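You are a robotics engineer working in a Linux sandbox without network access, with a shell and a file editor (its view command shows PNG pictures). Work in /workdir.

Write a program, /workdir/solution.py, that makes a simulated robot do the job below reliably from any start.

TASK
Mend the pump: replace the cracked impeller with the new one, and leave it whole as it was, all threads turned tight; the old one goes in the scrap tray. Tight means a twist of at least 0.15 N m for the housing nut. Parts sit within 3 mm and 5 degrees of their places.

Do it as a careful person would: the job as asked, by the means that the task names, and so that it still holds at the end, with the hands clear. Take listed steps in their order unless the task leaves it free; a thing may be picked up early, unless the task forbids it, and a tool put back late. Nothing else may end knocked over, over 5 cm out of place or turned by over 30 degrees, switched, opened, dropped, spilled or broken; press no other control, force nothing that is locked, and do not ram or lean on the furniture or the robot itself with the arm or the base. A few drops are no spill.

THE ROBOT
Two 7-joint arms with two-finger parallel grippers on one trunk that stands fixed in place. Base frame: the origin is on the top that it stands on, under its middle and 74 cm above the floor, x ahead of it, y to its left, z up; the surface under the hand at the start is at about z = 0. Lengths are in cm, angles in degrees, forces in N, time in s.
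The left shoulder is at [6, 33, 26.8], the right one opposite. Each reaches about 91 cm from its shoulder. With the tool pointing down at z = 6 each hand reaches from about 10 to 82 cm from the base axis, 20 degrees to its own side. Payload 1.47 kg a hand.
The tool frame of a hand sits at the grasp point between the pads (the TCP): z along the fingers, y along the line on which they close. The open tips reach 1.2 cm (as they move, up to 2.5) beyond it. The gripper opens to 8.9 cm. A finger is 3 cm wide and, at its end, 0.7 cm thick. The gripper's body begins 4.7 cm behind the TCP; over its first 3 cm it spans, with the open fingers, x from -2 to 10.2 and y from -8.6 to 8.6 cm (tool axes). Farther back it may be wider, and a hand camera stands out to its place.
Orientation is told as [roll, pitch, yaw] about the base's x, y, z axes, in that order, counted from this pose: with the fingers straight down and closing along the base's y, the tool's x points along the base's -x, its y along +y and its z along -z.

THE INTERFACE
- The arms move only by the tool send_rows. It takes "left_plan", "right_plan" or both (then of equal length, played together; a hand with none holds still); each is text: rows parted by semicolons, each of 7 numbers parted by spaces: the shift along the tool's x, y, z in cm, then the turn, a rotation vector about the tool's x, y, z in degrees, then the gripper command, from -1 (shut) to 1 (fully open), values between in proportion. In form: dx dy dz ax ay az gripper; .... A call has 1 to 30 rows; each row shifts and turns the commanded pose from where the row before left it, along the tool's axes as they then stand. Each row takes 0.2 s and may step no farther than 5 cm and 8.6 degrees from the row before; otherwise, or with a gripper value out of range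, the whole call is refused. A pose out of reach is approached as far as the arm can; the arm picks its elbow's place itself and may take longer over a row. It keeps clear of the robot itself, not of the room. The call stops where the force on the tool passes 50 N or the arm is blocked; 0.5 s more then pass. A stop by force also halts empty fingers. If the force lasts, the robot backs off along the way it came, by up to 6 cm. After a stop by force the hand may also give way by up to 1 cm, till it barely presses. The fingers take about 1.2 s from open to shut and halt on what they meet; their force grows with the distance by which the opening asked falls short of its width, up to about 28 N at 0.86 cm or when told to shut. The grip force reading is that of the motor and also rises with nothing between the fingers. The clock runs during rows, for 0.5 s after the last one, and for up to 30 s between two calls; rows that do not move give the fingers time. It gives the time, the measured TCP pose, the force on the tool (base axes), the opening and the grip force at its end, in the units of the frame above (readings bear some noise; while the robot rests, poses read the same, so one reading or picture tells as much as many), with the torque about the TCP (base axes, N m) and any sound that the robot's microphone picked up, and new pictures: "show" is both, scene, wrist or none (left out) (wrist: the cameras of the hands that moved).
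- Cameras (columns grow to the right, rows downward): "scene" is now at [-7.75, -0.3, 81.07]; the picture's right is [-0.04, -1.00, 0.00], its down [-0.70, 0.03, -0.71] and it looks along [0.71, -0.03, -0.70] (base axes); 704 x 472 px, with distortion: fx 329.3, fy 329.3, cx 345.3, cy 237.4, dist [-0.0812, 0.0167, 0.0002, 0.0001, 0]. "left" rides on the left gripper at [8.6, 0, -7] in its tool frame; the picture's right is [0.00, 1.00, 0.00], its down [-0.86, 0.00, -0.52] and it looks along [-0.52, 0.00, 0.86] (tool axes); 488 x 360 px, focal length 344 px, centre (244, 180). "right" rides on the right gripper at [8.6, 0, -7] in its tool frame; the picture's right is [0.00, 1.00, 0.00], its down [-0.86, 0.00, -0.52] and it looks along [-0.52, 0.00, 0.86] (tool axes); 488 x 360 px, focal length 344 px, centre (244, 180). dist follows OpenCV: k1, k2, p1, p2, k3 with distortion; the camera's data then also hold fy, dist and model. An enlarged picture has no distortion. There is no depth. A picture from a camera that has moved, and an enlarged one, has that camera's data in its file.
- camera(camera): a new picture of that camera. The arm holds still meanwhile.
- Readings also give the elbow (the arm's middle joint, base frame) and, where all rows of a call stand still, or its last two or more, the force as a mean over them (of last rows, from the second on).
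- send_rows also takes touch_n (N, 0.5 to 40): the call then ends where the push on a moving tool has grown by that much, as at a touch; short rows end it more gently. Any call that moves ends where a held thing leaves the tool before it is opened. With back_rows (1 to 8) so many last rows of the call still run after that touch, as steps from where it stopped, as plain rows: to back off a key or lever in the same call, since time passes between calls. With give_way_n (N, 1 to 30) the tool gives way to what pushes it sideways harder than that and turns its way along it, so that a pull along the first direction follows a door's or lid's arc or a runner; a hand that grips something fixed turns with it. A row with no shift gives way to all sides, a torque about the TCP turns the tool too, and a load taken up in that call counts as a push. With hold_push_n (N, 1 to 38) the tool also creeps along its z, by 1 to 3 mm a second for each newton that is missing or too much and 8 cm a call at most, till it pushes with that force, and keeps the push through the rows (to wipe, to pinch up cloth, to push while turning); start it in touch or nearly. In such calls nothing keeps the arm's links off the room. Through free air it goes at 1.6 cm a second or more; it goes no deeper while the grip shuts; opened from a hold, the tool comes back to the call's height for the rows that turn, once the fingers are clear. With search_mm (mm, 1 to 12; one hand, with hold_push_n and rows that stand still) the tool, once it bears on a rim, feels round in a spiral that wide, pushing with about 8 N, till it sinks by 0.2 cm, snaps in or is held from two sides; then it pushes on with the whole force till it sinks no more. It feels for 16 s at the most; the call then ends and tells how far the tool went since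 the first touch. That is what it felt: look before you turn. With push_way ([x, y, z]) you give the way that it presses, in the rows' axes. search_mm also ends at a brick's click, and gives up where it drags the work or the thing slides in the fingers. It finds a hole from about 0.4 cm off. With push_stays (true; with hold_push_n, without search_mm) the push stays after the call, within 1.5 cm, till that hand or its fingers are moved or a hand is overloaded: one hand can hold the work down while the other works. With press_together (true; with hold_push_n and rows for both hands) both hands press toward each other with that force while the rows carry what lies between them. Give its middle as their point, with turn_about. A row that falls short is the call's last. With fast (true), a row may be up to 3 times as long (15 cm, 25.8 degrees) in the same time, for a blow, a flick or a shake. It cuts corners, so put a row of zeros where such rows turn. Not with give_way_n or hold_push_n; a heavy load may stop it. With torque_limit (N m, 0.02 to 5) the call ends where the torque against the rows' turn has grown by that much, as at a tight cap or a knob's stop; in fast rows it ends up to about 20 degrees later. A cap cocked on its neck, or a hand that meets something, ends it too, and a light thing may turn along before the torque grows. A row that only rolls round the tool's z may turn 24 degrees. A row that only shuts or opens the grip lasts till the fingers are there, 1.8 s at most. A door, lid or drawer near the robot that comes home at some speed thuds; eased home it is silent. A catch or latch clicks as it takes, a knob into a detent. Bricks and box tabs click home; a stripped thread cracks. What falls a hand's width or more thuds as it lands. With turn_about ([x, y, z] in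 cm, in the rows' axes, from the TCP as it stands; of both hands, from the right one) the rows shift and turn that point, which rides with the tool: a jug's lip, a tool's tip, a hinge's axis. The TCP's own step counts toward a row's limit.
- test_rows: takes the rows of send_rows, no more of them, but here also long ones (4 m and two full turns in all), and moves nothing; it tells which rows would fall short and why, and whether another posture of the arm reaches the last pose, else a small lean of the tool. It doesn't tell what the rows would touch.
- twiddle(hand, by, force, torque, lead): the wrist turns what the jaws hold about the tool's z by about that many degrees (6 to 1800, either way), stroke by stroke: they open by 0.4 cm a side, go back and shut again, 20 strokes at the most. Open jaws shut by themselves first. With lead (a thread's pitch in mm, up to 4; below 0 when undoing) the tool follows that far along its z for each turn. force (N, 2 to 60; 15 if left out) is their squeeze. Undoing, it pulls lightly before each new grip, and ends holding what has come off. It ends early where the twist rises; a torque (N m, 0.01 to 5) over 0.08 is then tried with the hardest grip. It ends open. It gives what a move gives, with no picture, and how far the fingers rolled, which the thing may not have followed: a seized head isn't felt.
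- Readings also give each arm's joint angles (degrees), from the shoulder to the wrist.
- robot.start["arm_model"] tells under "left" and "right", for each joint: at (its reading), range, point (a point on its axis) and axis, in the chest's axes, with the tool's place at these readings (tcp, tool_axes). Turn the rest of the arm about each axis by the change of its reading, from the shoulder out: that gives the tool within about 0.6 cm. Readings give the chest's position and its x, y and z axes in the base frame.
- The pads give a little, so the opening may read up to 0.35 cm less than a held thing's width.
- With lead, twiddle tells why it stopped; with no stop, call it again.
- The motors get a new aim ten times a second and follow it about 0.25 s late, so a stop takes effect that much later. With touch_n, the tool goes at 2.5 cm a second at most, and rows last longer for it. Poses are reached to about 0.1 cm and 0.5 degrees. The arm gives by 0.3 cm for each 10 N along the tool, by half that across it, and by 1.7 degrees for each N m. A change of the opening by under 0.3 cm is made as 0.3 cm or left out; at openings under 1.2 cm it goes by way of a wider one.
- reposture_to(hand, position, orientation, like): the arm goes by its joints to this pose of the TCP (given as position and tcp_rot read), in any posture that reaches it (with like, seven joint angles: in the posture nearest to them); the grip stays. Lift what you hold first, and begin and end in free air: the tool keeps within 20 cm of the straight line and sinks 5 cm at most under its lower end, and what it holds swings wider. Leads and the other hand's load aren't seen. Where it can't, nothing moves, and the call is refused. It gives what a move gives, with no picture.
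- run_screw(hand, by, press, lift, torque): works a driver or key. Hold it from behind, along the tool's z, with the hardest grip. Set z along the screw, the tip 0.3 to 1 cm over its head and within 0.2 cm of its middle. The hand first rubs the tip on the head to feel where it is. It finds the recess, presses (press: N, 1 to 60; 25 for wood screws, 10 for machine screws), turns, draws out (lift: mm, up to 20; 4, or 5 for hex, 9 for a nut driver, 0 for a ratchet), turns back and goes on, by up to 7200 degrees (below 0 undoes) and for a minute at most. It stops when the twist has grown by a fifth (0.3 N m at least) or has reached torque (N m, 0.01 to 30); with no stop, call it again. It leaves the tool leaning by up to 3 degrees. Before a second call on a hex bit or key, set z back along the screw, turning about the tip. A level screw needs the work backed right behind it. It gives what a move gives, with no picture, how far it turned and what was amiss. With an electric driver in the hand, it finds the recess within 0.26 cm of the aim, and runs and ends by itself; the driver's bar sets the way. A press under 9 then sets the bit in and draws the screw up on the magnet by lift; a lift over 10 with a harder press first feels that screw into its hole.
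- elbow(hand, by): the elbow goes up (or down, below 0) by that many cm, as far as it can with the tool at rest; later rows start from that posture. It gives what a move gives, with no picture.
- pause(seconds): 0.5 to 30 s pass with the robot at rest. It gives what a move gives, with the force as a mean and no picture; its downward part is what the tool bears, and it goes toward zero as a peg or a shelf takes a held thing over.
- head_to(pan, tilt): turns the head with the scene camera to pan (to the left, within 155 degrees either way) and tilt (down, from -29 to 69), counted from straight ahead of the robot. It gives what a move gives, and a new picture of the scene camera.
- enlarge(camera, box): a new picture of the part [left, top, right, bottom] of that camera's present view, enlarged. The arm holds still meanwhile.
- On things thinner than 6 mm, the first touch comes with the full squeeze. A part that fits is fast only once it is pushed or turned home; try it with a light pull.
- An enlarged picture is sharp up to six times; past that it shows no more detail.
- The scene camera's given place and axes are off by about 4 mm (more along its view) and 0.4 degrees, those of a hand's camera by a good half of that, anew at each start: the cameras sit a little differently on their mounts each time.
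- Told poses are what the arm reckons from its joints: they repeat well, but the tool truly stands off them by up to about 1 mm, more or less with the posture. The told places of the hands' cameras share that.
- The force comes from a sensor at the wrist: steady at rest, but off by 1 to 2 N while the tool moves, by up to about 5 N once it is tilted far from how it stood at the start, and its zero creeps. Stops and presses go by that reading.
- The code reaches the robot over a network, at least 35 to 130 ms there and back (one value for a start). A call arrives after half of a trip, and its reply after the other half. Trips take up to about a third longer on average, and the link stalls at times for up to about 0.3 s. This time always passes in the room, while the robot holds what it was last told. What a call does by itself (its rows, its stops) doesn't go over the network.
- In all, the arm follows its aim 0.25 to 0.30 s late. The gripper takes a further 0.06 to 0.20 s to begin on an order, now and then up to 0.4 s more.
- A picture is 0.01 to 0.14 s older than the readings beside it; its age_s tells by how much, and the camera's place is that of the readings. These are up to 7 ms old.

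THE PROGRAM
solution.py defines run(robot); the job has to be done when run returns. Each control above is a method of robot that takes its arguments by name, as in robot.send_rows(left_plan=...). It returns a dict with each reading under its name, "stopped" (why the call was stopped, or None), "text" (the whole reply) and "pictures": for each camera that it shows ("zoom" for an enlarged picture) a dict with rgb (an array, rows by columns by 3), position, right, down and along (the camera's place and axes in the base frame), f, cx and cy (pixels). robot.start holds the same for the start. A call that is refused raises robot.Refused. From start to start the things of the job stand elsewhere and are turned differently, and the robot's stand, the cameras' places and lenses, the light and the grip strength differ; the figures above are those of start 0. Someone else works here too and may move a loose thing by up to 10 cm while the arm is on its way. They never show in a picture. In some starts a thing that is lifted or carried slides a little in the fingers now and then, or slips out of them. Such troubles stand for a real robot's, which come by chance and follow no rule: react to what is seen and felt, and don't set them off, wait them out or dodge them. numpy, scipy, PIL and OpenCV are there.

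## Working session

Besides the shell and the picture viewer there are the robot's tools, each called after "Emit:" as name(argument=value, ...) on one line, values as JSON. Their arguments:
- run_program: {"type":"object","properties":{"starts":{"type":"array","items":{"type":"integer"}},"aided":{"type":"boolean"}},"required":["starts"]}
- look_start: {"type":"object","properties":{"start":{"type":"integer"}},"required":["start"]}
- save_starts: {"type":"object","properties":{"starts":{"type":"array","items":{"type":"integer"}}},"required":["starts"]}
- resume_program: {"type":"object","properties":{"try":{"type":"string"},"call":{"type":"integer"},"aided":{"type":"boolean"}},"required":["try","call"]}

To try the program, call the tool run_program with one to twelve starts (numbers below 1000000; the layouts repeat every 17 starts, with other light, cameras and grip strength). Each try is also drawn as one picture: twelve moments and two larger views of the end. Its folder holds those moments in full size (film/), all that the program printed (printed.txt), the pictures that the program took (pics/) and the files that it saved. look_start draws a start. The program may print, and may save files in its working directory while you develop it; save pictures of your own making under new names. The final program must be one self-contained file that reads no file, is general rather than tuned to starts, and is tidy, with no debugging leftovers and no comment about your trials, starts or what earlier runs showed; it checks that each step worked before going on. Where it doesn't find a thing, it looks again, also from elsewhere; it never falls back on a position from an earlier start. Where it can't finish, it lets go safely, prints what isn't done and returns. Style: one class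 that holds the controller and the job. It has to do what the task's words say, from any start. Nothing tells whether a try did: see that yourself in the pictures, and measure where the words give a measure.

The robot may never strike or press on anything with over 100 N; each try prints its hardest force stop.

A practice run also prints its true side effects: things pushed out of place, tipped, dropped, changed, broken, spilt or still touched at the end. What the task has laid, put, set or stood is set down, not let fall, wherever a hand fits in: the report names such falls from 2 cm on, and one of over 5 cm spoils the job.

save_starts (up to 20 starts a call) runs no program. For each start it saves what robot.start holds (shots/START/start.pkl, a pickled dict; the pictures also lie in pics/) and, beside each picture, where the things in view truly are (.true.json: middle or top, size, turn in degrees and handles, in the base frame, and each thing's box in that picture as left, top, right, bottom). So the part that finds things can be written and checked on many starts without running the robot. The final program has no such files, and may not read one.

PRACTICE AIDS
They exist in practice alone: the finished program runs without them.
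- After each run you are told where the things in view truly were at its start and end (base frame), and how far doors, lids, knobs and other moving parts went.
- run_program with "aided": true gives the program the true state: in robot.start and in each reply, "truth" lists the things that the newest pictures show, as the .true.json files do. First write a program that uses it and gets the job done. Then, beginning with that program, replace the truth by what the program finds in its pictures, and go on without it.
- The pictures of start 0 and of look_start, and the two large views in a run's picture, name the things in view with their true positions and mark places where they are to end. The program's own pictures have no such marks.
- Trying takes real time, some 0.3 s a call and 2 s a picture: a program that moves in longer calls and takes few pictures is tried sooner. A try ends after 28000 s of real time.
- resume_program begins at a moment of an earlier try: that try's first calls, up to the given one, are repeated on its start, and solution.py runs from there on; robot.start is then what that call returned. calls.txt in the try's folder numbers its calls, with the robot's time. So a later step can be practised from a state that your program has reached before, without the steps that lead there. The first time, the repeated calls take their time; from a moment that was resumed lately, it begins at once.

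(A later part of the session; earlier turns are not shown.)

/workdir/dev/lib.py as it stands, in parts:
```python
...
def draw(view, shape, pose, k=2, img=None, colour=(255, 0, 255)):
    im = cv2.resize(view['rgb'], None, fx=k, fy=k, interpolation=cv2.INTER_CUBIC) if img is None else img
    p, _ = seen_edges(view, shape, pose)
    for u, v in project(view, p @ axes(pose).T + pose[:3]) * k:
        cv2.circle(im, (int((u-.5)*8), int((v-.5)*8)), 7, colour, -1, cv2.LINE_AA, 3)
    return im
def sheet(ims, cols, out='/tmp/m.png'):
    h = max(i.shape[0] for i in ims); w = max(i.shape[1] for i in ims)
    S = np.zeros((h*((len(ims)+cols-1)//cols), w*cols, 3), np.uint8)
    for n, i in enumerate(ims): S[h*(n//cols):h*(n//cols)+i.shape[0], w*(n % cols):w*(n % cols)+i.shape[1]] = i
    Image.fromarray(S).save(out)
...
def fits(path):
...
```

Emit:
run_program(starts=[324,325,326,327,328,329,330,331,332,333,334,335])

```text
start 324: the program ran to its end; ended at 1322 s after 905 calls; force stops 0; side effects: none; picture: runs/058_start324/film.png
truly, at the start (base frame, cm): impeller middle [73.8, 11.4, 2.0], turned 71.0 degrees; pump housing middle [60.0, -2.2, 9.9], turned -180.0 degrees; housing nut middle [60.0, -5.6, 11.5], turned -180.0 degrees; housing nut middle [64.0, 1.3, 11.5], turned -180.0 degrees; housing nut middle [56.0, 1.3, 11.5], turned -180.0 degrees; scrap tray top [81.5, -9.0, 1.3], turned -180.0 degrees; striped t-shirt middle [47.0, -31.8, 3.9], its own corners (two of the hem, then the upper outer ends) [[46.5, -39.9, 0.6], [44.7, -32.3, 0.5], [56.8, -30.2, 0.5], [39.7, -37.9, 0.7]], the middle of its top edge [52.3, -22.8, 0.5], 17% lying open; water pump body middle [60.0, -1.0, 6.4], turned -180.0 degrees; white washing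 basket middle [48.0, -32.7, 4.5], turned 180.0 degrees; water pump kit board middle [60.0, -3.0, 0.5], turned -180.0 degrees
truly, at the end (base frame, cm): impeller middle [60.1, -0.9, 8.6], turned -179.0 degrees; pump housing middle [60.2, -2.1, 9.9], turned -180.0 degrees; housing nut middle [60.1, -5.5, 11.5], turned -48.0 degrees; housing nut middle [64.1, 1.4, 11.5], turned -46.0 degrees; housing nut middle [56.1, 1.3, 11.5], turned -147.0 degrees; cracked impeller middle [81.9, -9.0, 2.4], turned 118.0 degrees; scrap tray top [81.5, -9.0, 1.3], turned -180.0 degrees; blue enamel mug middle [33.4, -79.8, 16.0], turned -30.0 degrees; red enamel mug middle [15.5, -81.6, 16.0], turned -160.0 degrees; long gas lighter middle [-3.3, -75.0, 13.2], turned 0.0 degrees; striped t-shirt middle [47.0, -31.8, 3.9], its own corners (two of the hem, then the upper outer ends) [[46.5, -39.9, 0.6], [44.7, -32.3, 0.5], [56.8, -30.2, 0.5], [39.7, -37.9, 0.7]], the middle of its top edge [52.3, -22.8, 0.5], 17% lying open; white washing basket middle [48.0, -32.7, 4.5], turned 180.0 degrees
To screw the third nut tight: the third nut was missed by the fingers.
end 1322.3

start 325: the program ran to its end; ended at 1220 s after 810 calls; force stops 0; side effects: none; picture: runs/058_start325/film.png
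truly, at the start (base frame, cm): impeller middle [7.3, 13.4, 1.1], turned 111.0 degrees; pump housing middle [27.2, 0.0, 9.9], turned -90.0 degrees; housing nut middle [30.6, 0.0, 11.5], turned -90.0 degrees; housing nut middle [23.7, 4.0, 11.5], turned -90.0 degrees; housing nut middle [23.7, -4.0, 11.5], turned -90.0 degrees; scrap tray top [34.0, 21.5, 1.3], turned -90.0 degrees; water pump leaflet middle [56.6, 26.2, 13.3], turned -89.0 degrees; striped t-shirt middle [56.8, -13.0, 3.9], its own corners (two of the hem, then the upper outer ends) [[64.9, -13.4, 0.6], [57.3, -15.3, 0.5], [55.2, -3.2, 0.5], [62.9, -20.3, 0.7]], the middle of its top edge [47.8, -7.7, 0.5], 17% lying open; white washing basket middle [57.7, -12.0, 4.5], turned -90.0 degrees; water pump body middle [26.0, 0.0, 6.4], turned -90.0 degrees; water pump kit board middle [28.0, 0.0, 0.5], turned -90.0 degrees; scrap tray middle [34.0, 21.5, 2.3], turned -90.0 degrees
truly, at the end (base frame, cm): pump housing middle [27.2, 0.0, 9.9], turned -90.0 degrees; housing nut middle [30.6, 0.0, 11.5], turned -66.0 degrees; housing nut middle [23.7, 4.0, 11.5], turned -61.0 degrees; housing nut middle [23.7, -4.0, 11.5], turned 39.0 degrees; cracked impeller middle [33.9, 21.5, 2.4], turned -29.0 degrees; scrap tray top [34.0, 21.5, 1.3], turned -90.0 degrees
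end 1219.9

start 326: the program ran to its end; ended at 3169 s after 893 calls; force stops 0; side effects: none; picture: runs/058_start326/film.png
truly, at the start (base frame, cm): impeller middle [18.7, -7.6, 2.0], turned 93.0 degrees; pump housing middle [27.2, -20.0, 9.9], turned -90.0 degrees; housing nut middle [30.6, -20.0, 11.5], turned -90.0 degrees; housing nut middle [23.7, -16.0, 11.5], turned -90.0 degrees; housing nut middle [23.7, -24.0, 11.5], turned -90.0 degrees; scrap tray top [30.8, -2.4, 1.3], turned 5.0 degrees; water pump leaflet middle [55.2, 7.9, 13.3], turned -91.0 degrees; scrap tray middle [30.8, -2.4, 2.3], turned 5.0 degrees; striped t-shirt middle [56.8, -33.0, 3.9], its own corners (two of the hem, then the upper outer ends) [[64.9, -33.5, 0.6], [57.3, -35.3, 0.5], [55.2, -23.2, 0.5], [62.9, -40.3, 0.7]], the middle of its top edge [47.8, -27.7, 0.5], 17% lying open; white washing basket middle [57.7, -32.0, 4.5], turned -90.0 degrees; water pump body middle [26.0, -20.0, 6.4], turned -90.0 degrees; water pump kit board middle [28.0, -20.0, 0.5], turned -90.0 degrees
truly, at the end (base frame, cm): 
To take off the housing: the housing slipped out of the fingers.
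To take off the housing: the housing is not in sight.
To take off the housing: the housing is not in sight.
To take off the housing: the housing is not in sight.
To take off the housing: the housing is not in sight.
To take off the housing: the housing is not in sight.
To take off the housing: the housing is not in sight.
To take off the housing: the housing is not in sight.
To take off the housing: the housing is not in sight.
To take off the housing: the housing is not in sight.
To take off the housing: the housing is not in sight.
To take off the housing: the housing is not in sight.
GAVE UP 4
end 3168.4

start 327: the program ran to its end; ended at 1247 s after 864 calls; force stops 0; side effects: none; picture: runs/058_start327/film.png
truly, at the start (base frame, cm): impeller middle [75.5, 13.1, 1.7], turned -140.0 degrees; pump housing middle [60.0, -2.2, 9.9], turned -180.0 degrees; housing nut middle [60.0, -5.6, 11.5], turned -180.0 degrees; housing nut middle [64.0, 1.3, 11.5], turned -180.0 degrees; housing nut middle [56.0, 1.3, 11.5], turned -180.0 degrees; scrap tray top [81.5, -9.0, 1.3], turned 180.0 degrees; striped t-shirt middle [47.0, -31.8, 3.9], its own corners (two of the hem, then the upper outer ends) [[46.5, -39.9, 0.6], [44.7, -32.3, 0.5], [56.8, -30.2, 0.5], [39.7, -37.9, 0.7]], the middle of its top edge [52.3, -22.8, 0.5], 17% lying open; white washing basket middle [48.0, -32.7, 4.5], turned 180.0 degrees; water pump body middle [60.0, -1.0, 6.4], turned 180.0 degrees; water pump kit board middle [60.0, -3.0, 0.5], turned 180.0 degrees
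truly, at the end (base frame, cm): impeller middle [60.1, -1.0, 8.6], turned 89.0 degrees; pump housing middle [60.1, -2.1, 9.9], turned 180.0 degrees; housing nut middle [60.1, -5.6, 11.5], turned -58.0 degrees; housing nut middle [64.1, 1.3, 11.5], turned -55.0 degrees; housing nut middle [56.1, 1.3, 11.5], turned 162.0 degrees; cracked impeller middle [82.2, -8.9, 2.4], turned 119.0 degrees; scrap tray top [81.6, -9.0, 1.3], turned 180.0 degrees; blue enamel mug middle [33.4, -79.8, 16.0], turned -30.0 degrees; egg middle [55.0, -77.0, 14.1], turned 20.0 degrees; striped t-shirt middle [47.0, -31.8, 3.9], its own corners (two of the hem, then the upper outer ends) [[46.5, -39.9, 0.6], [44.7, -32.3, 0.5], [56.8, -30.2, 0.5], [39.7, -37.9, 0.7]], the middle of its top edge [52.3, -22.8, 0.5], 17% lying open; white washing basket middle [48.0, -32.7, 4.5], turned 180.0 degrees
end 1247.1

start 328: the program ran to its end; ended at 1363 s after 947 calls; force stops 0; side effects: none; picture: runs/058_start328/film.png
truly, at the start (base frame, cm): impeller middle [15.3, 15.0, 1.1], turned 175.0 degrees; pump housing middle [32.2, 0.0, 9.9], turned -90.0 degrees; housing nut middle [35.6, 0.0, 11.5], turned -90.0 degrees; housing nut middle [28.7, 4.0, 11.5], turned -90.0 degrees; housing nut middle [28.7, -4.0, 11.5], turned -90.0 degrees; scrap tray top [39.0, 21.5, 1.3], turned -90.0 degrees; scrap tray middle [39.0, 21.5, 2.3], turned -90.0 degrees; water pump body middle [31.0, 0.0, 6.4], turned -90.0 degrees; water pump kit board middle [33.0, 0.0, 0.5], turned -90.0 degrees; water pump leaflet middle [60.8, 32.1, 13.3], turned -89.0 degrees; striped t-shirt middle [61.8, -13.0, 3.9], its own corners (two of the hem, then the upper outer ends) [[69.9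, -13.4, 0.6], [62.3, -15.3, 0.5], [60.2, -3.2, 0.5], [67.9, -20.3, 0.7]], the middle of its top edge [52.8, -7.7, 0.5], 17% lying open; white washing basket middle [62.7, -12.0, 4.5], turned -90.0 degrees
truly, at the end (base frame, cm): pump housing middle [32.3, -0.1, 9.9], turned -90.0 degrees; housing nut middle [35.7, -0.1, 11.5], turned 102.0 degrees; housing nut middle [28.8, 3.9, 11.5], turned 131.0 degrees; housing nut middle [28.8, -4.1, 11.5], turned 14.0 degrees; cracked impeller middle [39.1, 21.5, 2.4], turned -119.0 degrees; scrap tray top [39.0, 21.5, 1.3], turned -90.0 degrees
To take off the housing: the housing slipped out of the fingers.
To run the first nut down: the first nut slipped out of the fingers.
end 1363.3

start 329: the program ran to its end; ended at 1202 s after 838 calls; force stops 0; side effects: none; picture: runs/058_start329/film.png
truly, at the start (base frame, cm): impeller middle [11.8, -10.9, 1.7], turned -125.0 degrees; pump housing middle [27.2, -20.0, 9.9], turned -90.0 degrees; housing nut middle [30.6, -20.0, 11.5], turned -90.0 degrees; housing nut middle [23.7, -16.0, 11.5], turned -90.0 degrees; housing nut middle [23.7, -24.0, 11.5], turned -90.0 degrees; scrap tray top [25.7, -1.8, 1.3], turned 62.0 degrees; scrap tray middle [25.7, -1.8, 2.3], turned 62.0 degrees; striped t-shirt middle [56.8, -33.0, 3.9], its own corners (two of the hem, then the upper outer ends) [[64.9, -33.5, 0.6], [57.3, -35.3, 0.5], [55.2, -23.2, 0.5], [62.9, -40.3, 0.7]], the middle of its top edge [47.8, -27.7, 0.5], 17% lying open; water pump body middle [26.0, -20.0, 6.4], turned -90.0 degrees; white washing basket middle [57.7, -32.0, 4.5], turned -90.0 degrees; water pump leaflet middle [57.1, 6.2, 13.3], turned -89.0 degrees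; water pump kit board middle [28.0, -20.0, 0.5], turned -90.0 degrees
truly, at the end (base frame, cm): pump housing middle [27.4, -19.8, 9.9], turned -90.0 degrees; housing nut middle [30.8, -19.8, 11.5], turned 101.0 degrees; housing nut middle [23.8, -15.8, 11.5], turned 108.0 degrees; housing nut middle [23.9, -23.8, 11.5], turned -77.0 degrees; cracked impeller middle [25.8, -1.8, 2.4], turned -90.0 degrees; scrap tray top [25.7, -1.8, 1.3], turned 62.0 degrees
To put the housing back: the housing slipped out of the fingers.
end 1201.5

start 330: the program ran to its end; ended at 1132 s after 792 calls; force stops 0; side effects: none; picture: runs/058_start330/film.png
truly, at the start (base frame, cm): impeller middle [13.6, 6.1, 2.0], turned 27.0 degrees; pump housing middle [27.2, -5.0, 9.9], turned -90.0 degrees; housing nut middle [30.6, -5.0, 11.5], turned -90.0 degrees; housing nut middle [23.7, -1.0, 11.5], turned -90.0 degrees; housing nut middle [23.7, -9.0, 11.5], turned -90.0 degrees; scrap tray top [34.0, 16.5, 1.3], turned -90.0 degrees; striped t-shirt middle [56.9, -18.0, 3.9], its own corners (two of the hem, then the upper outer ends) [[64.9, -18.4, 0.6], [57.3, -20.3, 0.5], [55.2, -8.2, 0.5], [62.9, -25.3, 0.7]], the middle of its top edge [47.8, -12.7, 0.5], 17% lying open; white washing basket middle [57.7, -17.0, 4.5], turned -90.0 degrees; water pump leaflet middle [54.8, 21.0, 13.3], turned -90.0 degrees; scrap tray middle [34.0, 16.5, 2.3], turned -90.0 degrees; water pump body middle [26.0, -5.0, 6.4], turned -90.0 degrees; water pump kit board middle [28.0, -5.0, 0.5], turned -90.0 degrees
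truly, at the end (base frame, cm): pump housing middle [27.2, -4.8, 9.9], turned -90.0 degrees; housing nut middle [30.6, -4.8, 11.5], turned 30.0 degrees; housing nut middle [23.8, -0.8, 11.5], turned -88.0 degrees; housing nut middle [23.7, -8.8, 11.5], turned -66.0 degrees; cracked impeller middle [34.0, 16.5, 2.4], turned -30.0 degrees; scrap tray top [34.0, 16.6, 1.3], turned -90.0 degrees
end 1132.0

start 331: the program ran to its end; ended at 1271 s after 855 calls; force stops 0; side effects: none; picture: runs/058_start331/film.png
truly, at the start (base frame, cm): impeller middle [69.6, 11.6, 2.0], turned -144.0 degrees; pump housing middle [60.0, -2.2, 9.9], turned -180.0 degrees; housing nut middle [60.0, -5.6, 11.5], turned -180.0 degrees; housing nut middle [64.0, 1.3, 11.5], turned -180.0 degrees; housing nut middle [56.0, 1.3, 11.5], turned -180.0 degrees; scrap tray top [81.5, -9.0, 1.3], turned -180.0 degrees; striped t-shirt middle [47.0, -31.8, 3.9], its own corners (two of the hem, then the upper outer ends) [[46.5, -39.9, 0.6], [44.7, -32.3, 0.5], [56.8, -30.2, 0.5], [39.7, -37.9, 0.7]], the middle of its top edge [52.3, -22.8, 0.5], 17% lying open; white washing basket middle [48.0, -32.7, 4.5], turned 180.0 degrees; water pump body middle [60.0, -1.0, 6.4], turned -180.0 degrees; water pump kit board middle [60.0, -3.0, 0.5], turned -180.0 degrees
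truly, at the end (base frame, cm): impeller middle [60.1, -1.0, 8.6], turned 45.0 degrees; pump housing middle [60.2, -2.2, 9.9], turned -180.0 degrees; housing nut middle [60.1, -5.6, 11.5], turned -50.0 degrees; housing nut middle [64.1, 1.3, 11.5], turned -44.0 degrees; housing nut middle [56.1, 1.3, 11.5], turned -158.0 degrees; cracked impeller middle [82.1, -8.9, 2.4], turned 119.0 degrees; scrap tray top [81.5, -9.0, 1.3], turned 180.0 degrees; blue enamel mug middle [33.4, -79.8, 16.0], turned -30.0 degrees; striped t-shirt middle [47.0, -31.8, 3.9], its own corners (two of the hem, then the upper outer ends) [[46.5, -39.9, 0.6], [44.7, -32.3, 0.5], [56.8, -30.2, 0.5], [39.7, -37.9, 0.7]], the middle of its top edge [52.3, -22.8, 0.5], 17% lying open; white washing basket middle [48.0, -32.7, 4.5], turned 180.0 degrees
end 1271.4

start 332: the program ran to its end; ended at 1170 s after 800 calls; force stops 0; side effects: none; picture: runs/058_start332/film.png
truly, at the start (base frame, cm): impeller middle [26.0, 14.8, 2.0], turned 132.0 degrees; pump housing middle [32.2, -5.0, 9.9], turned -90.0 degrees; housing nut middle [35.6, -5.0, 11.5], turned -90.0 degrees; housing nut middle [28.7, -1.0, 11.5], turned -90.0 degrees; housing nut middle [28.7, -9.0, 11.5], turned -90.0 degrees; scrap tray top [39.0, 16.5, 1.3], turned -90.0 degrees; scrap tray middle [39.0, 16.5, 2.3], turned -90.0 degrees; water pump leaflet middle [60.0, 21.0, 13.3], turned -92.0 degrees; water pump body middle [31.0, -5.0, 6.4], turned -90.0 degrees; water pump kit board middle [33.0, -5.0, 0.5], turned -90.0 degrees; striped t-shirt middle [61.8, -18.0, 3.9], its own corners (two of the hem, then the upper outer ends) [[69.9, -18.5, 0.6], [62.3, -20.3, 0.5], [60.2,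 -8.2, 0.5], [67.9, -25.3, 0.7]], the middle of its top edge [52.8, -12.7, 0.5], 17% lying open; white washing basket middle [62.7, -17.0, 4.5], turned -90.0 degrees
truly, at the end (base frame, cm): pump housing middle [32.2, -5.1, 9.9], turned -90.0 degrees; housing nut middle [35.6, -5.2, 11.5], turned 2.0 degrees; housing nut middle [28.7, -1.2, 11.5], turned 25.0 degrees; housing nut middle [28.6, -9.1, 11.5], turned -90.0 degrees; cracked impeller middle [39.0, 16.5, 2.4], turned -30.0 degrees; scrap tray top [39.0, 16.5, 1.3], turned -90.0 degrees
end 1169.7

start 333: the program ran to its end; ended at 1136 s after 815 calls; force stops 0; side effects: none; picture: runs/058_start333/film.png
truly, at the start (base frame, cm): impeller middle [16.1, -3.9, 1.6], turned 147.0 degrees; pump housing middle [32.2, -15.0, 9.9], turned -90.0 degrees; housing nut middle [35.6, -15.0, 11.5], turned -90.0 degrees; housing nut middle [28.7, -11.0, 11.5], turned -90.0 degrees; housing nut middle [28.7, -19.0, 11.5], turned -90.0 degrees; scrap tray top [35.4, 3.2, 1.3], turned -86.0 degrees; water pump leaflet middle [60.2, 15.2, 13.3], turned -91.0 degrees; scrap tray middle [35.4, 3.2, 2.3], turned -86.0 degrees; water pump body middle [31.0, -15.0, 6.4], turned -90.0 degrees; striped t-shirt middle [61.8, -28.0, 3.9], its own corners (two of the hem, then the upper outer ends) [[69.9, -28.5, 0.6], [62.3, -30.3, 0.5], [60.2, -18.2, 0.5], [67.9, -35.3, 0.7]], the middle of its top edge [52.8, -22.7, 0.5], 17% lying open; water pump kit board middle [33.0, -15.0, 0.5], turned -90.0 degrees; white washing basket middle [62.7, -27.0, 4.5], turned -90.0 degrees
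truly, at the end (base frame, cm): pump housing middle [32.2, -14.9, 9.9], turned -90.0 degrees; housing nut middle [35.6, -15.0, 11.5], turned -86.0 degrees; housing nut middle [28.7, -11.0, 11.5], turned -111.0 degrees; housing nut middle [28.7, -18.9, 11.5], turned -24.0 degrees; cracked impeller middle [35.4, 3.2, 2.4], turned -120.0 degrees; scrap tray top [35.4, 3.2, 1.3], turned -86.0 degrees
end 1136.0

start 334: the program ran to its end; ended at 1221 s after 863 calls; force stops 0; side effects: none; picture: runs/058_start334/film.png
truly, at the start (base frame, cm): impeller middle [69.4, 13.9, 1.6], turned 109.0 degrees; pump housing middle [60.0, -2.2, 9.9], turned -180.0 degrees; housing nut middle [60.0, -5.6, 11.5], turned -180.0 degrees; housing nut middle [64.0, 1.3, 11.5], turned -180.0 degrees; housing nut middle [56.0, 1.3, 11.5], turned -180.0 degrees; scrap tray top [81.5, -9.0, 1.3], turned 180.0 degrees; water pump body middle [60.0, -1.0, 6.4], turned 180.0 degrees; striped t-shirt middle [47.0, -31.8, 3.9], its own corners (two of the hem, then the upper outer ends) [[46.5, -39.9, 0.6], [44.7, -32.3, 0.5], [56.8, -30.2, 0.5], [39.7, -37.9, 0.7]], the middle of its top edge [52.3, -22.8, 0.5], 17% lying open; white washing basket middle [48.0, -32.7, 4.5], turned 180.0 degrees; water pump kit board middle [60.0, -3.0, 0.5], turned 180.0 degrees
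truly, at the end (base frame, cm): impeller middle [59.9, -1.0, 8.6], turned -91.0 degrees; pump housing middle [60.0, -2.1, 9.9], turned 180.0 degrees; housing nut middle [59.9, -5.6, 11.5], turned -53.0 degrees; housing nut middle [63.9, 1.3, 11.5], turned -49.0 degrees; housing nut middle [55.9, 1.3, 11.5], turned 179.0 degrees; cracked impeller middle [82.0, -8.9, 2.4], turned 119.0 degrees; scrap tray top [81.5, -9.0, 1.3], turned 180.0 degrees; blue enamel mug middle [33.4, -79.8, 16.0], turned -30.0 degrees; red enamel mug middle [15.5, -81.6, 16.0], turned -160.0 degrees; egg middle [55.0, -77.0, 14.1], turned 20.0 degrees; striped t-shirt middle [47.0, -31.8, 3.9], its own corners (two of the hem, then the upper outer ends) [[46.5, -39.9, 0.6], [44.7, -32.3, 0.5], [56.8, -30.2, 0.5], [39.7, -37.9, 0.7]], the middle of its top edge [52.3, -22.8, 0.5], 17% lying open; long gas lighter middle [-3.3, -75.0, 13.2], turned 0.0 degrees; white washing basket middle [48.0, -32.7, 4.5], turned 180.0 degrees
end 1221.0

start 335: the program ran to its end; ended at 1099 s after 803 calls; force stops 0; side effects: none; picture: runs/058_start335/film.png
truly, at the start (base frame, cm): impeller middle [26.6, 11.8, 2.0], turned -128.0 degrees; pump housing middle [32.2, -5.0, 9.9], turned -90.0 degrees; housing nut middle [35.6, -5.0, 11.5], turned -90.0 degrees; housing nut middle [28.7, -1.0, 11.5], turned -90.0 degrees; housing nut middle [28.7, -9.0, 11.5], turned -90.0 degrees; scrap tray top [39.0, 16.5, 1.3], turned -90.0 degrees; scrap tray middle [39.0, 16.5, 2.3], turned -90.0 degrees; water pump leaflet middle [60.9, 22.1, 13.3], turned -92.0 degrees; water pump body middle [31.0, -5.0, 6.4], turned -90.0 degrees; water pump kit board middle [33.0, -5.0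, 0.5], turned -90.0 degrees; striped t-shirt middle [61.9, -18.0, 3.9], its own corners (two of the hem, then the upper outer ends) [[69.9, -18.4, 0.6], [62.3, -20.3, 0.5], [60.2, -8.2, 0.5], [67.9, -25.3, 0.7]], the middle of its top edge [52.8, -12.7, 0.5], 17% lying open; white washing basket middle [62.7, -17.0, 4.5], turned -90.0 degrees
truly, at the end (base frame, cm): pump housing middle [32.0, -5.2, 9.9], turned -90.0 degrees; housing nut middle [35.5, -5.2, 11.5], turned 47.0 degrees; housing nut middle [28.6, -1.2, 11.5], turned 66.0 degrees; housing nut middle [28.6, -9.1, 11.5], turned -1.0 degrees; cracked impeller middle [39.0, 16.4, 2.4], turned -30.0 degrees; scrap tray top [39.0, 16.5, 1.3], turned -90.0 degrees
end 1099.3
```

View /workdir/runs/058_start326/film.png

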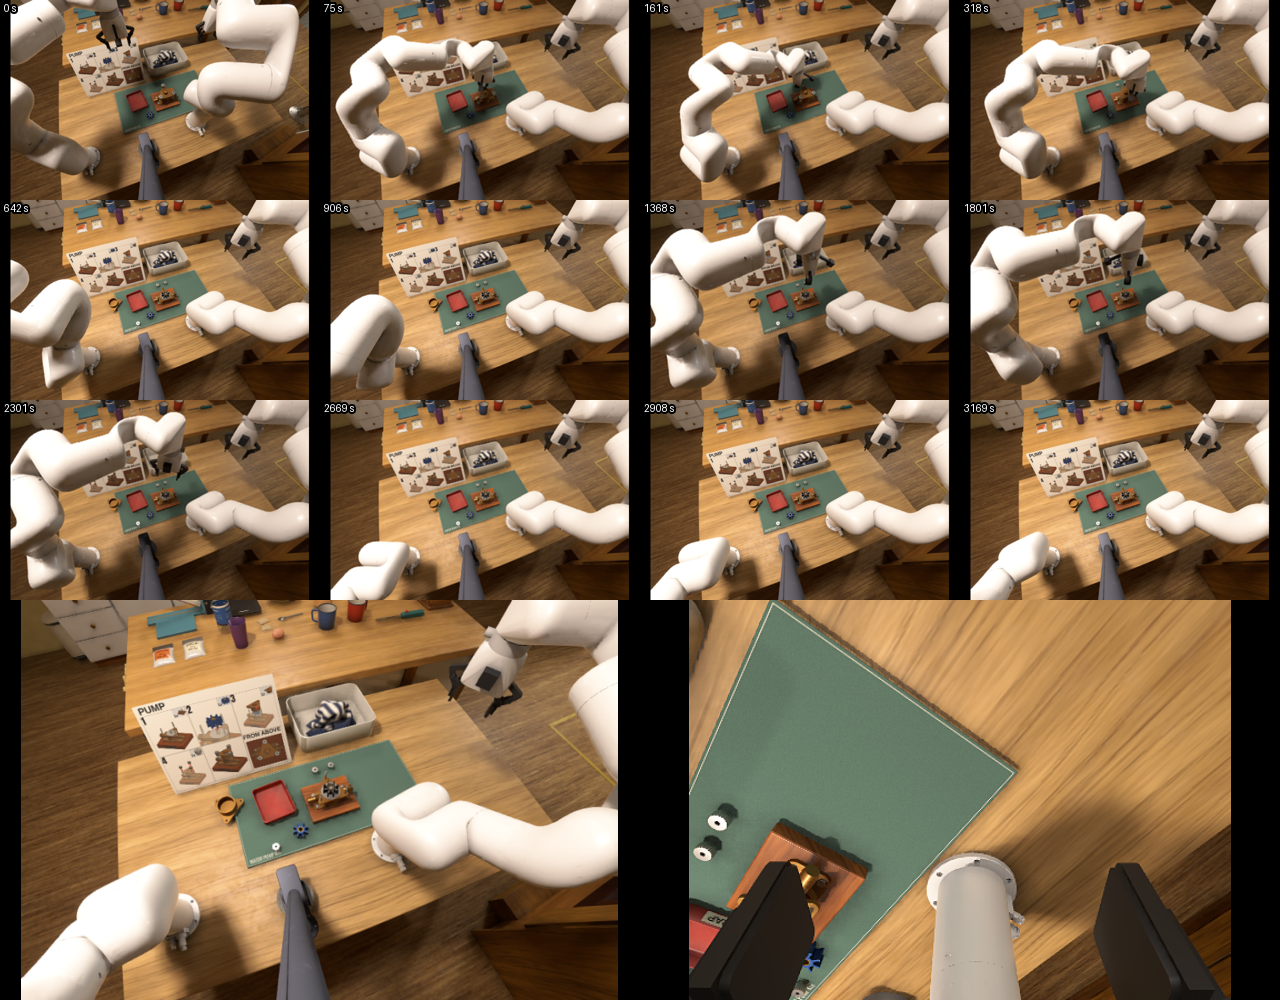

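```bash
cd /workdir && awk '/== step 4/,0' runs/058_start326/log.txt | grep -v '^> \(choose\|let_go\)\|goal' | cut -c1-200 | sed -n 12,130p
```

```text
   243 send 406.1 l [26.05, -20.05, 13.48] [0.0, 0.1, 119.9] F [0.0, 0.1, 0.0] Tz 0.0 w 3.69 j [ 84  25 -17 101   8  55   4]  {'touch_n': 6} 
   244 send 407.6 l [26.06, -20.05, 13.5] [0.0, 0.1, 120.4] F [0.3, 0.2, 0.3] Tz 0.01 w 2.17 j [ 84  25 -17 101   8  55   4]   
> pull_off housing
   245 send 408.8 l [26.03, -20.0, 13.71] [0.0, 0.1, 120.4] F [-0.1, 0.2, -2.6] Tz 0.0 w 2.17 j [ 84  24 -17 101   8  56   4] foot 0.21  
   246 send 410.1 l [26.03, -19.99, 14.03] [0.0, 0.1, 120.4] F [-0.3, 0.4, -2.6] Tz -0.01 w 2.17 j [ 84  24 -17 101   8  56   4] foot 0.53  
   247 send 411.3 l [26.01, -19.98, 14.35] [0.0, 0.1, 120.4] F [-0.2, 0.0, -2.7] Tz 0.0 w 2.17 j [ 84  24 -17 101   8  56   4] foot 0.85  
   248 send 412.5 l [26.1, -20.01, 14.66] [0.0, 0.1, 120.4] F [-0.3, 0.1, -2.7] Tz 0.01 w 2.17 j [ 84  24 -17 100   8  57   4] foot 1.16  
   249 send 413.8 l [26.13, -20.0, 15.0] [0.0, 0.1, 120.4] F [-0.2, 0.0, -2.8] Tz 0.0 w 2.17 j [ 84  24 -17 100   8  57   4] foot 1.50  
   250 send 415.0 l [26.09, -20.03, 15.27] [0.0, 0.1, 120.4] F [0.0, 0.2, -2.7] Tz 0.0 w 2.17 j [ 84  23 -17 100   8  58   4] foot 1.77  
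   251 send 416.2 l [26.09, -19.99, 15.56] [0.0, 0.0, 120.4] F [-0.3, 0.4, -2.8] Tz -0.01 w 2.17 j [ 84  23 -17 100   8  58   4] foot 2.06  
   252 send 417.5 l [26.05, -20.01, 15.89] [0.0, 0.1, 120.4] F [-0.2, 0.3, -2.8] Tz -0.01 w 2.17 j [ 84  23 -17 100   8  58   5] foot 2.39  
   253 send 418.7 l [26.07, -20.01, 16.16] [0.0, 0.1, 120.4] F [-0.3, 0.0, -2.8] Tz 0.0 w 2.17 j [ 84  23 -17 100   8  59   5] foot 2.66  
> pick_up housing
> set_down
> see_held
    match 20 housing r 0.8 [ 26.04 -19.96  10.12   0.11   0.11  -0.1 ] q 0.96 moved [-0.02  0.03 -0.04] 0.2s n 3
    grasp [   0.07    0.     -6.04 -120.25   -0.     -0.  ]
   257 send 423.5 l [31.97, 16.84, 20.02] [-0.2, 0.2, 90.4] F [-0.2, 0.1, 0.0] Tz 0.01 w 0.0 j [ 65 -36 -30 150 -20  64 -41] foot 6.48  ['heard: thud', 'stopped in row 18 (left hand): the held thing l
PRINT To take off the housing: the housing slipped out of the fingers.
> pick_up housing
> find housing
> inspect housing 3
   261 send 428.0 l [32.01, 16.93, 19.95] [0.0, 0.0, 30.1] F [-0.3, 0.2, 0.0] Tz 0.0 w 8.87 j [ 79 -42 -41 149 -28  68 -93]   
   262 send 430.9 l [31.99, 16.92, 14.99] [0.0, 0.0, 30.2] F [-0.2, 0.3, 0.0] Tz 0.0 w 8.87 j [ 78 -37 -46 154 -31  58 -93]  {'touch_n': 12} 
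    match 21 housing r 3 [ 33.7   18.69   0.   -16.8    0.     0.  ] q 0.34 moved [1.71 1.8  0.  ] 0.4s n 1
    match 22 housing r 3 [ 30.28  18.28   3.02 156.54  80.21  36.89] q 0.42 moved [-1.7   1.39  3.  ] 18.0s n 45
> inspect housing 3 30.0
   266 send 450.2 l [32.02, 16.92, 20.04] [0.0, -0.1, 179.8] F [-0.2, 0.2, -0.1] Tz 0.0 w 8.87 j [ 46 -32 -13 150  -8  62  38]   
   267 send 453.1 l [31.98, 16.92, 15.02] [0.0, -0.1, 179.8] F [-0.2, 0.3, -0.1] Tz 0.01 w 8.87 j [ 46 -27 -14 156  -8  51  38]  {'touch_n': 12} 
    match 23 housing r 3 [ 30.17  18.5    0.   -33.79   0.     0.  ] q 0.22 moved [-1.81  1.61  0.  ] 0.4s n 1
    match 24 housing r 3 [ 33.77  18.26   1.4  338.25   1.25 -43.36] q 0.41 moved [1.77 1.37 1.38] 13.6s n 45
> inspect housing 11
   271 send 470.3 l [32.03, 16.94, 22.98] [-0.1, 0.1, 120.2] F [-0.2, 0.2, -0.2] Tz 0.0 w 8.87 j [ 59 -36 -24 146 -15  68 -14]   
    match 25 housing r 11 [ 21.31  13.83  -0.14 -33.6    0.31   6.51] q 0.25 moved [-10.67  -3.06  -0.14] 0.5s n 1
> inspect housing 11 120.0
   275 send 475.4 l [32.03, 16.98, 22.97] [-0.1, 0.1, -0.2] F [0.0, 0.1, -0.2] Tz 0.0 w 8.87 j [  87  -49  -44  144  -32   77 -118]   
    match 26 housing r 11 [ 34.32  12.12  -1.11 -76.77  -2.07  -8.51] q 0.55 moved [ 2.33 -4.78 -1.11] 0.3s n 1
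> look_round housing
   278 send 479.7 l [25.98, -20.11, 27.9] [0.1, -0.1, 25.9] F [0.0, 0.2, -0.2] Tz 0.0 w 8.87 j [107  25 -48  85  18  79 -96]   
    match 27 housing r 4.75 [ 35.49  15.63   1.5  -15.87  -3.    -1.62] q 0.32 moved [-3.26 -2.55  1.5 ] 0.3s n 1
    match 28 housing r 4.75 [ 34.94  11.78   2.52 228.38 -43.24   1.94] q 0.46 moved [-3.8  -6.37  2.5 ] 15.9s n 45
    match 29 housing r 4.75 [ 46.08 -17.66  -1.8    4.4    6.16  -2.56] q 0.40 moved [ 0.69  0.73 -1.8 ] 0.4s n 1
    match 30 housing r 4.75 [ 29.98 -22.54  13.46 127.89   0.08  52.99] q 0.66 moved [-15.4   -4.14  13.44] 30.0s n 88
   283 send 527.3 l [26.03, -20.05, 27.98] [0.1, 0.0, 85.7] F [0.1, 0.1, 0.0] Tz 0.0 w 8.87 j [114  29 -60  84  25  81 -41]   
   286 send 532.1 l [26.04, -20.01, 27.96] [0.1, -0.1, -34.1] F [-0.2, 0.1, 0.0] Tz -0.01 w 8.87 j [ 101   22  -40   85   14   78 -154]   
   289 send 538.1 l [26.02, -20.08, 27.89] [0.1, 0.0, 145.9] F [0.0, 0.3, 0.1] Tz -0.01 w 8.87 j [119  34 -70  84  32  84  15]   
    match 31 housing r 4.75 [21.8  14.26  0.43 41.12  1.2  -2.3 ] q 0.21 moved [ 0.17 -3.51  0.43] 0.4s n 1
    match 32 housing r 4.75 [ 25.44  13.61   2.73 440.74  43.89 -23.99] q 0.44 moved [ 3.81 -4.13  2.71] 16.9s n 45
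   293 send 558.4 l [26.07, -20.05, 28.05] [0.2, -0.1, -94.2] F [0.0, 0.2, 0.1] Tz 0.0 w 8.87 j [123  51 -89  82  51  94 126]   
    match 33 housing r 4.75 [ 11.3  -22.69   1.12  58.77   3.45  -1.48] q 0.35 moved [ 2.92 -2.24  1.12] 0.4s n 1
    match 34 housing r 4.75 [ 11.41 -22.14   4.77 456.01 114.42 -94.95] q 0.41 moved [ 3.02 -1.7   4.75] 15.8s n 45
    match 35 housing r 4.75 [  5.27 -53.51  -1.29  63.53  -3.84  -1.63] q 0.27 moved [-3.55 -3.14 -1.29] 0.4s n 1
    match 36 housing r 4.75 [  9.74 -51.52   1.92 325.24   3.59 -44.4 ] q 0.37 moved [ 0.9  -1.16  1.9 ] 15.7s n 45
    match 37 housing r 4.75 [ 45.61 -42.22   0.     0.     0.     0.  ] q 0.00 moved [0. 0. 0.] 0.3s n 1
    match 38 housing r 4.75 [ 42.87 -41.75   4.68 301.4  -79.81  45.59] q 0.39 moved [-2.72  0.46  4.66] 16.3s n 45
   299 send 607.8 l [26.02, -20.08, 27.99] [-0.1, 0.0, -154.3] F [0.1, 0.2, 0.1] Tz 0.0 w 8.87 j [122  42 -80  83  42  88  70]   
    match 39 housing r 4.75 [ 10.1  -16.78  -0.83 -61.25   2.66   6.41] q 0.34 moved [ 1.9  -2.31 -0.83] 0.4s n 1
    match 40 housing r 4.75 [ 17.12 -11.56  13.43 169.93  36.    25.76] q 0.47 moved [ 8.9   2.91 13.41] 27.7s n 79
> survey
   303 send 640.6 l [25.12, 56.01, 33.12] [0.0, -0.1, -34.6] F [0.2, 0.2, 0.1] Tz 0.0 w 8.87 j [  83   44 -149  130   21   89   71]   
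   304 send 641.5 l [25.14, 56.01, 33.13] [0.1, 0.0, -34.6] F [0.2, 0.3, 0.0] Tz 0.0 w 8.87 j [  83   44 -149  130   21   89   71]   
> inspect housing 3
   308 send 645.0 l [33.51, 34.81, 32.93] [-0.3, -0.1, -90.1] F [0.3, 0.3, 0.2] Tz 0.0 w 8.87 j [ 113   57 -144  132   30   98   50]   
    match 41 housing r 3 [33.85 33.62  0.   38.85  0.    0.  ] q 0.20 moved [ 0.28 -1.24  0.  ] 0.4s n 1
    match 42 housing r 3 [ 28.94  33.82   5.5  129.39  11.07  90.01] q 0.39 moved [-4.62 -1.04  5.48] 14.5s n 45
> inspect housing 3 270.0
   312 send 664.1 l [33.48, 34.88, 32.95] [-0.2, -0.2, 150.1] F [0.1, 0.3, 0.2] Tz -0.01 w 8.87 j [ 140   45 -156  134   16   89  -53]   
    match 43 housing r 3 [35.25 37.02  0.   62.01  0.    0.  ] q 0.22 moved [1.68 2.17 0.  ] 0.4s n 1
    match 44 housing r 3 [ 38.01  33.45   6.39 345.44   6.67 -87.77] q 0.31 moved [ 4.44 -1.41  6.37] 13.9s n 45
PRINT To take off the housing: the housing is not in sight.
> pick_up housing
> find housing
> inspect housing 3
   317 send 681.1 l [31.94, 16.87, 20.05] [0.2, 0.0, 179.9] F [0.3, 0.4, 0.2] Tz 0.01 w 8.87 j [ 143   61 -125  146   46   83  -10]   
   318 send 684.0 l [31.94, 16.88, 15.02] [0.3, 0.0, 179.8] F [0.1, 0.3, 0.1] Tz 0.01 w 8.87 j [ 142   60 -118  152   53   76  -12]  {'touch_n': 12} 
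    match 45 housing r 3 [ 31.87  14.56   0.   -33.74   0.     0.  ] q 0.32 moved [-0.11 -2.33  0.  ] 0.4s n 1
    match 46 housing r 3 [ 31.01  12.     2.87 302.65 -89.91 -12.08] q 0.52 moved [-0.98 -4.89  2.85] 13.2s n 45
> inspect housing 3 180.0
   322 send 702.2 l [31.96, 16.86, 19.99] [-0.1, 0.0, 59.9] F [0.2, 0.3, -0.1] Tz 0.01 w 8.87 j [ 157   47 -133  148   35   72 -119]   
   323 send 705.1 l [31.91, 16.88, 15.01] [-0.1, 0.1, 60.1] F [0.1, 0.1, 0.1] Tz 0.01 w 8.87 j [ 156   44 -126  154   39   63 -120]  {'touch_n': 12} 
    match 47 housing r 3 [ 31.17  18.34   0.   -38.86   0.     0.  ] q 0.27 moved [-0.81  1.45  0.  ] 0.4s n 1
    match 48 housing r 3 [ 29.54  18.21   3.27 220.58   3.83  87.08] q 0.44 moved [-2.44  1.33  3.25] 12.5s n 45
> inspect housing 11
   327 send 721.8 l [32.02, 16.85, 22.98] [-0.3, -0.2, 119.9] F [0.1, 0.3, 0.1] Tz 0.0 w 8.87 j [ 144   59 -129  143   41   85  -68]   
    match 49 housing r 11 [ 23.74  14.15   1.03 -29.8    3.23  -1.38] q 0.34 moved [-8.24 -2.75  1.03] 0.4s n 1
> inspect housing 11 120.0
   331 send 726.9 l [32.04, 16.86, 22.94] [-0.2, 0.1, -120.2] F [0.2, 0.0, 0.0] Tz 0.01 w 8.87 j [ 132   73 -126  141   51   97   42]   
    match 50 housing r 11 [ 34.11  13.15   0.57 -77.03   4.38  -5.23] q 0.41 moved [ 2.12 -3.74  0.57] 0.3s n 1
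> look_round housing
   334 send 731.4 l [26.03, -20.11, 28.14] [0.3, 0.1, 135.8] F [0.1, 0.3, 0.0] Tz 0.01 w 8.87 j [123  53 -91  82  53  96  -5]   
    match 51 housing r 4.75 [27.66 12.87  1.55 53.94 -2.8   5.13] q 0.39 moved [-0.88 -4.4   1.55] 0.4s n 1
    match 52 housing r 4.75 [ 27.71   7.26   4.34 301.56 -42.62  -0.62] q 0.70 moved [-0.83 -9.98  4.32] 13.8s n 45
> inspect housing 2
   339 send 748.8 l [27.64, 7.35, 20.01] [0.0, 0.2, 179.9] F [0.0, 0.2, 0.0] Tz 0.01 w 8.87 j [ 149   67 -119  140   54   89    3]   
   340 send 750.4 l [27.68, 7.33, 18.33] [-0.1, 0.1, -180.0] F [0.0, 0.0, 0.2] Tz 0.01 w 8.87 j [ 149   67 -117  142   56   87    3]  {'touch_n': 12} 
    match 53 housing r 2 [ 27.71   7.26   4.34 301.56 -42.62  -0.62] q 0.00 moved [0. 0. 0.] 0.3s n 1
    match 54 housing r 2 [27.33 13.38  4.55 50.8  94.11  3.72] q 0.46 moved [0.86 4.25 3.63] 13.5s n 45
> inspect housing 2 180.0
   344 send 768.0 l [27.73, 7.3, 20.06] [0.0, 0.1, 59.9] F [0.0, 0.3, 0.0] Tz 0.01 w 8.87 j [ 162   49 -123  142   41   75 -106]   
   345 send 769.6 l [27.75, 7.34, 18.37] [0.0, 0.1, 60.1] F [0.0, 0.3, 0.1] Tz 0.01 w 8.87 j [ 162   48 -121  144   42   72 -106]  {'touch_n': 12} 
    match 55 housing r 2 [ 26.09   6.77   4.33 304.8  -44.94  -0.62] q 0.23 moved [-1.62 -0.49 -0.01] 0.4s n 1
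    match 56 housing r 2 [ 29.14  11.08   2.36 306.42 -20.   -36.  ] q 0.37 moved [0.84 0.94 1.44] 13.5s n 45
   348 send 788.7 l [26.02, -20.05, 28.03] [-0.2, 0.1, -164.2] F [0.1, 0.4, 0.2] Tz 0.01 w 8.87 j [ 121   63 -101   80   64  104   51]   
    match 57 housing r 4.75 [  9.88 -16.98  -1.13  60.41  -0.5    6.89] q 0.35 moved [ 1.59 -3.66 -1.13] 0.5s n 1
    match 58 housing r 4.75 [ 14.12 -16.47   3.34 405.78  -1.12 -47.5 ] q 0.50 moved [ 5.82 -3.15  3.32] 27.2s n 79
   352 send 820.1 l [26.02, -20.08, 28.03] [0.0, 0.1, 75.9] F [0.2, 0.3, 0.1] Tz 0.01 w 8.87 j [123  50 -88  82  50  94 -64]   
   355 send 826.2 l [26.05, -20.03, 27.96] [0.2, -0.1, -104.2] F [0.1, 0.5, 0.1] Tz 0.01 w 8.87 j [ 122   62 -100   81   63  103  111]   
    match 59 housing r 4.75 [ 11.16 -23.07   0.59 -59.01  -1.96  -1.3 ] q 0.39 moved [ 2.86 -3.89  0.59] 0.4s n 1
    match 60 housing r 4.75 [ 10.88 -22.07   4.56  21.49 145.24 -37.19] q 0.41 moved [ 2.57 -2.9   4.54] 13.9s n 45
    match 61 housing r 4.75 [ 48.44 -34.95   4.2    0.2    0.27 -26.36] q 0.42 moved [1.95 6.36 4.2 ] 0.4s n 1
    match 62 housing r 4.75 [ 53.75 -49.68  -3.36 347.21  41.37 -79.3 ] q 0.46 moved [ 7.27 -8.38 -3.38] 16.5s n 45
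   360 send 864.0 l [26.03, -20.07, 28.2] [0.1, 0.1, 15.6] F [0.1, 0.3, 0.0] Tz 0.01 w 8.87 j [ 119   34  -69   83   32   84 -115]   
   361 send 865.2 l [26.0, -20.07, 27.87] [0.1, 0.1, 15.7] F [0.0, 0.4, 0.2] Tz 0.01 w 8.87 j [ 119   34  -69   84   32   84 -115]   
    match 63 housing r 4.75 [ 46.56 -10.04  -0.36 -30.09   6.27   0.58] q 0.29 moved [ 2.38  3.15 -0.36] 0.5s n 1
    match 64 housing r 4.75 [ 37.48 -10.24   2.79 123.96   0.08  51.87] q 0.53 moved [-6.68  2.96  2.77] 50.1s n 147
   365 send 898.6 l [26.02, -20.01, 28.05] [-0.1, 0.0, -44.1] F [0.1, 0.3, 0.1] Tz 0.02 w 8.87 j [ 113   28  -58   85   24   80 -170]   
> survey
   368 send 905.4 l [25.36, 55.94, 32.93] [-0.1, 0.3, 85.0] F [0.0, 0.3, 0.3] Tz 0.02 w 8.87 j [ 100   38 -159  131   13   86 -160]   
   369 send 906.2 l [25.38, 55.95, 32.96] [-0.1, 0.2, 84.9] F [0.0, 0.3, 0.3] Tz 0.01 w 8.87 j [ 100   38 -159  131   13   86 -160]   
```

```bash
cd /workdir && cat > /tmp/p.py <<'E'
exec(open('dev/lib.py').read())
F={d['n']:d for d in fits('runs/058_start326')}
sheet([draw(F[n]['view'],F[n]['shape'],F[n]['pose'],1) for n in (22,24,25,26,46,48,49,50,28)],3)
E
python3 /tmp/p.py
```

```text
(no output)
```

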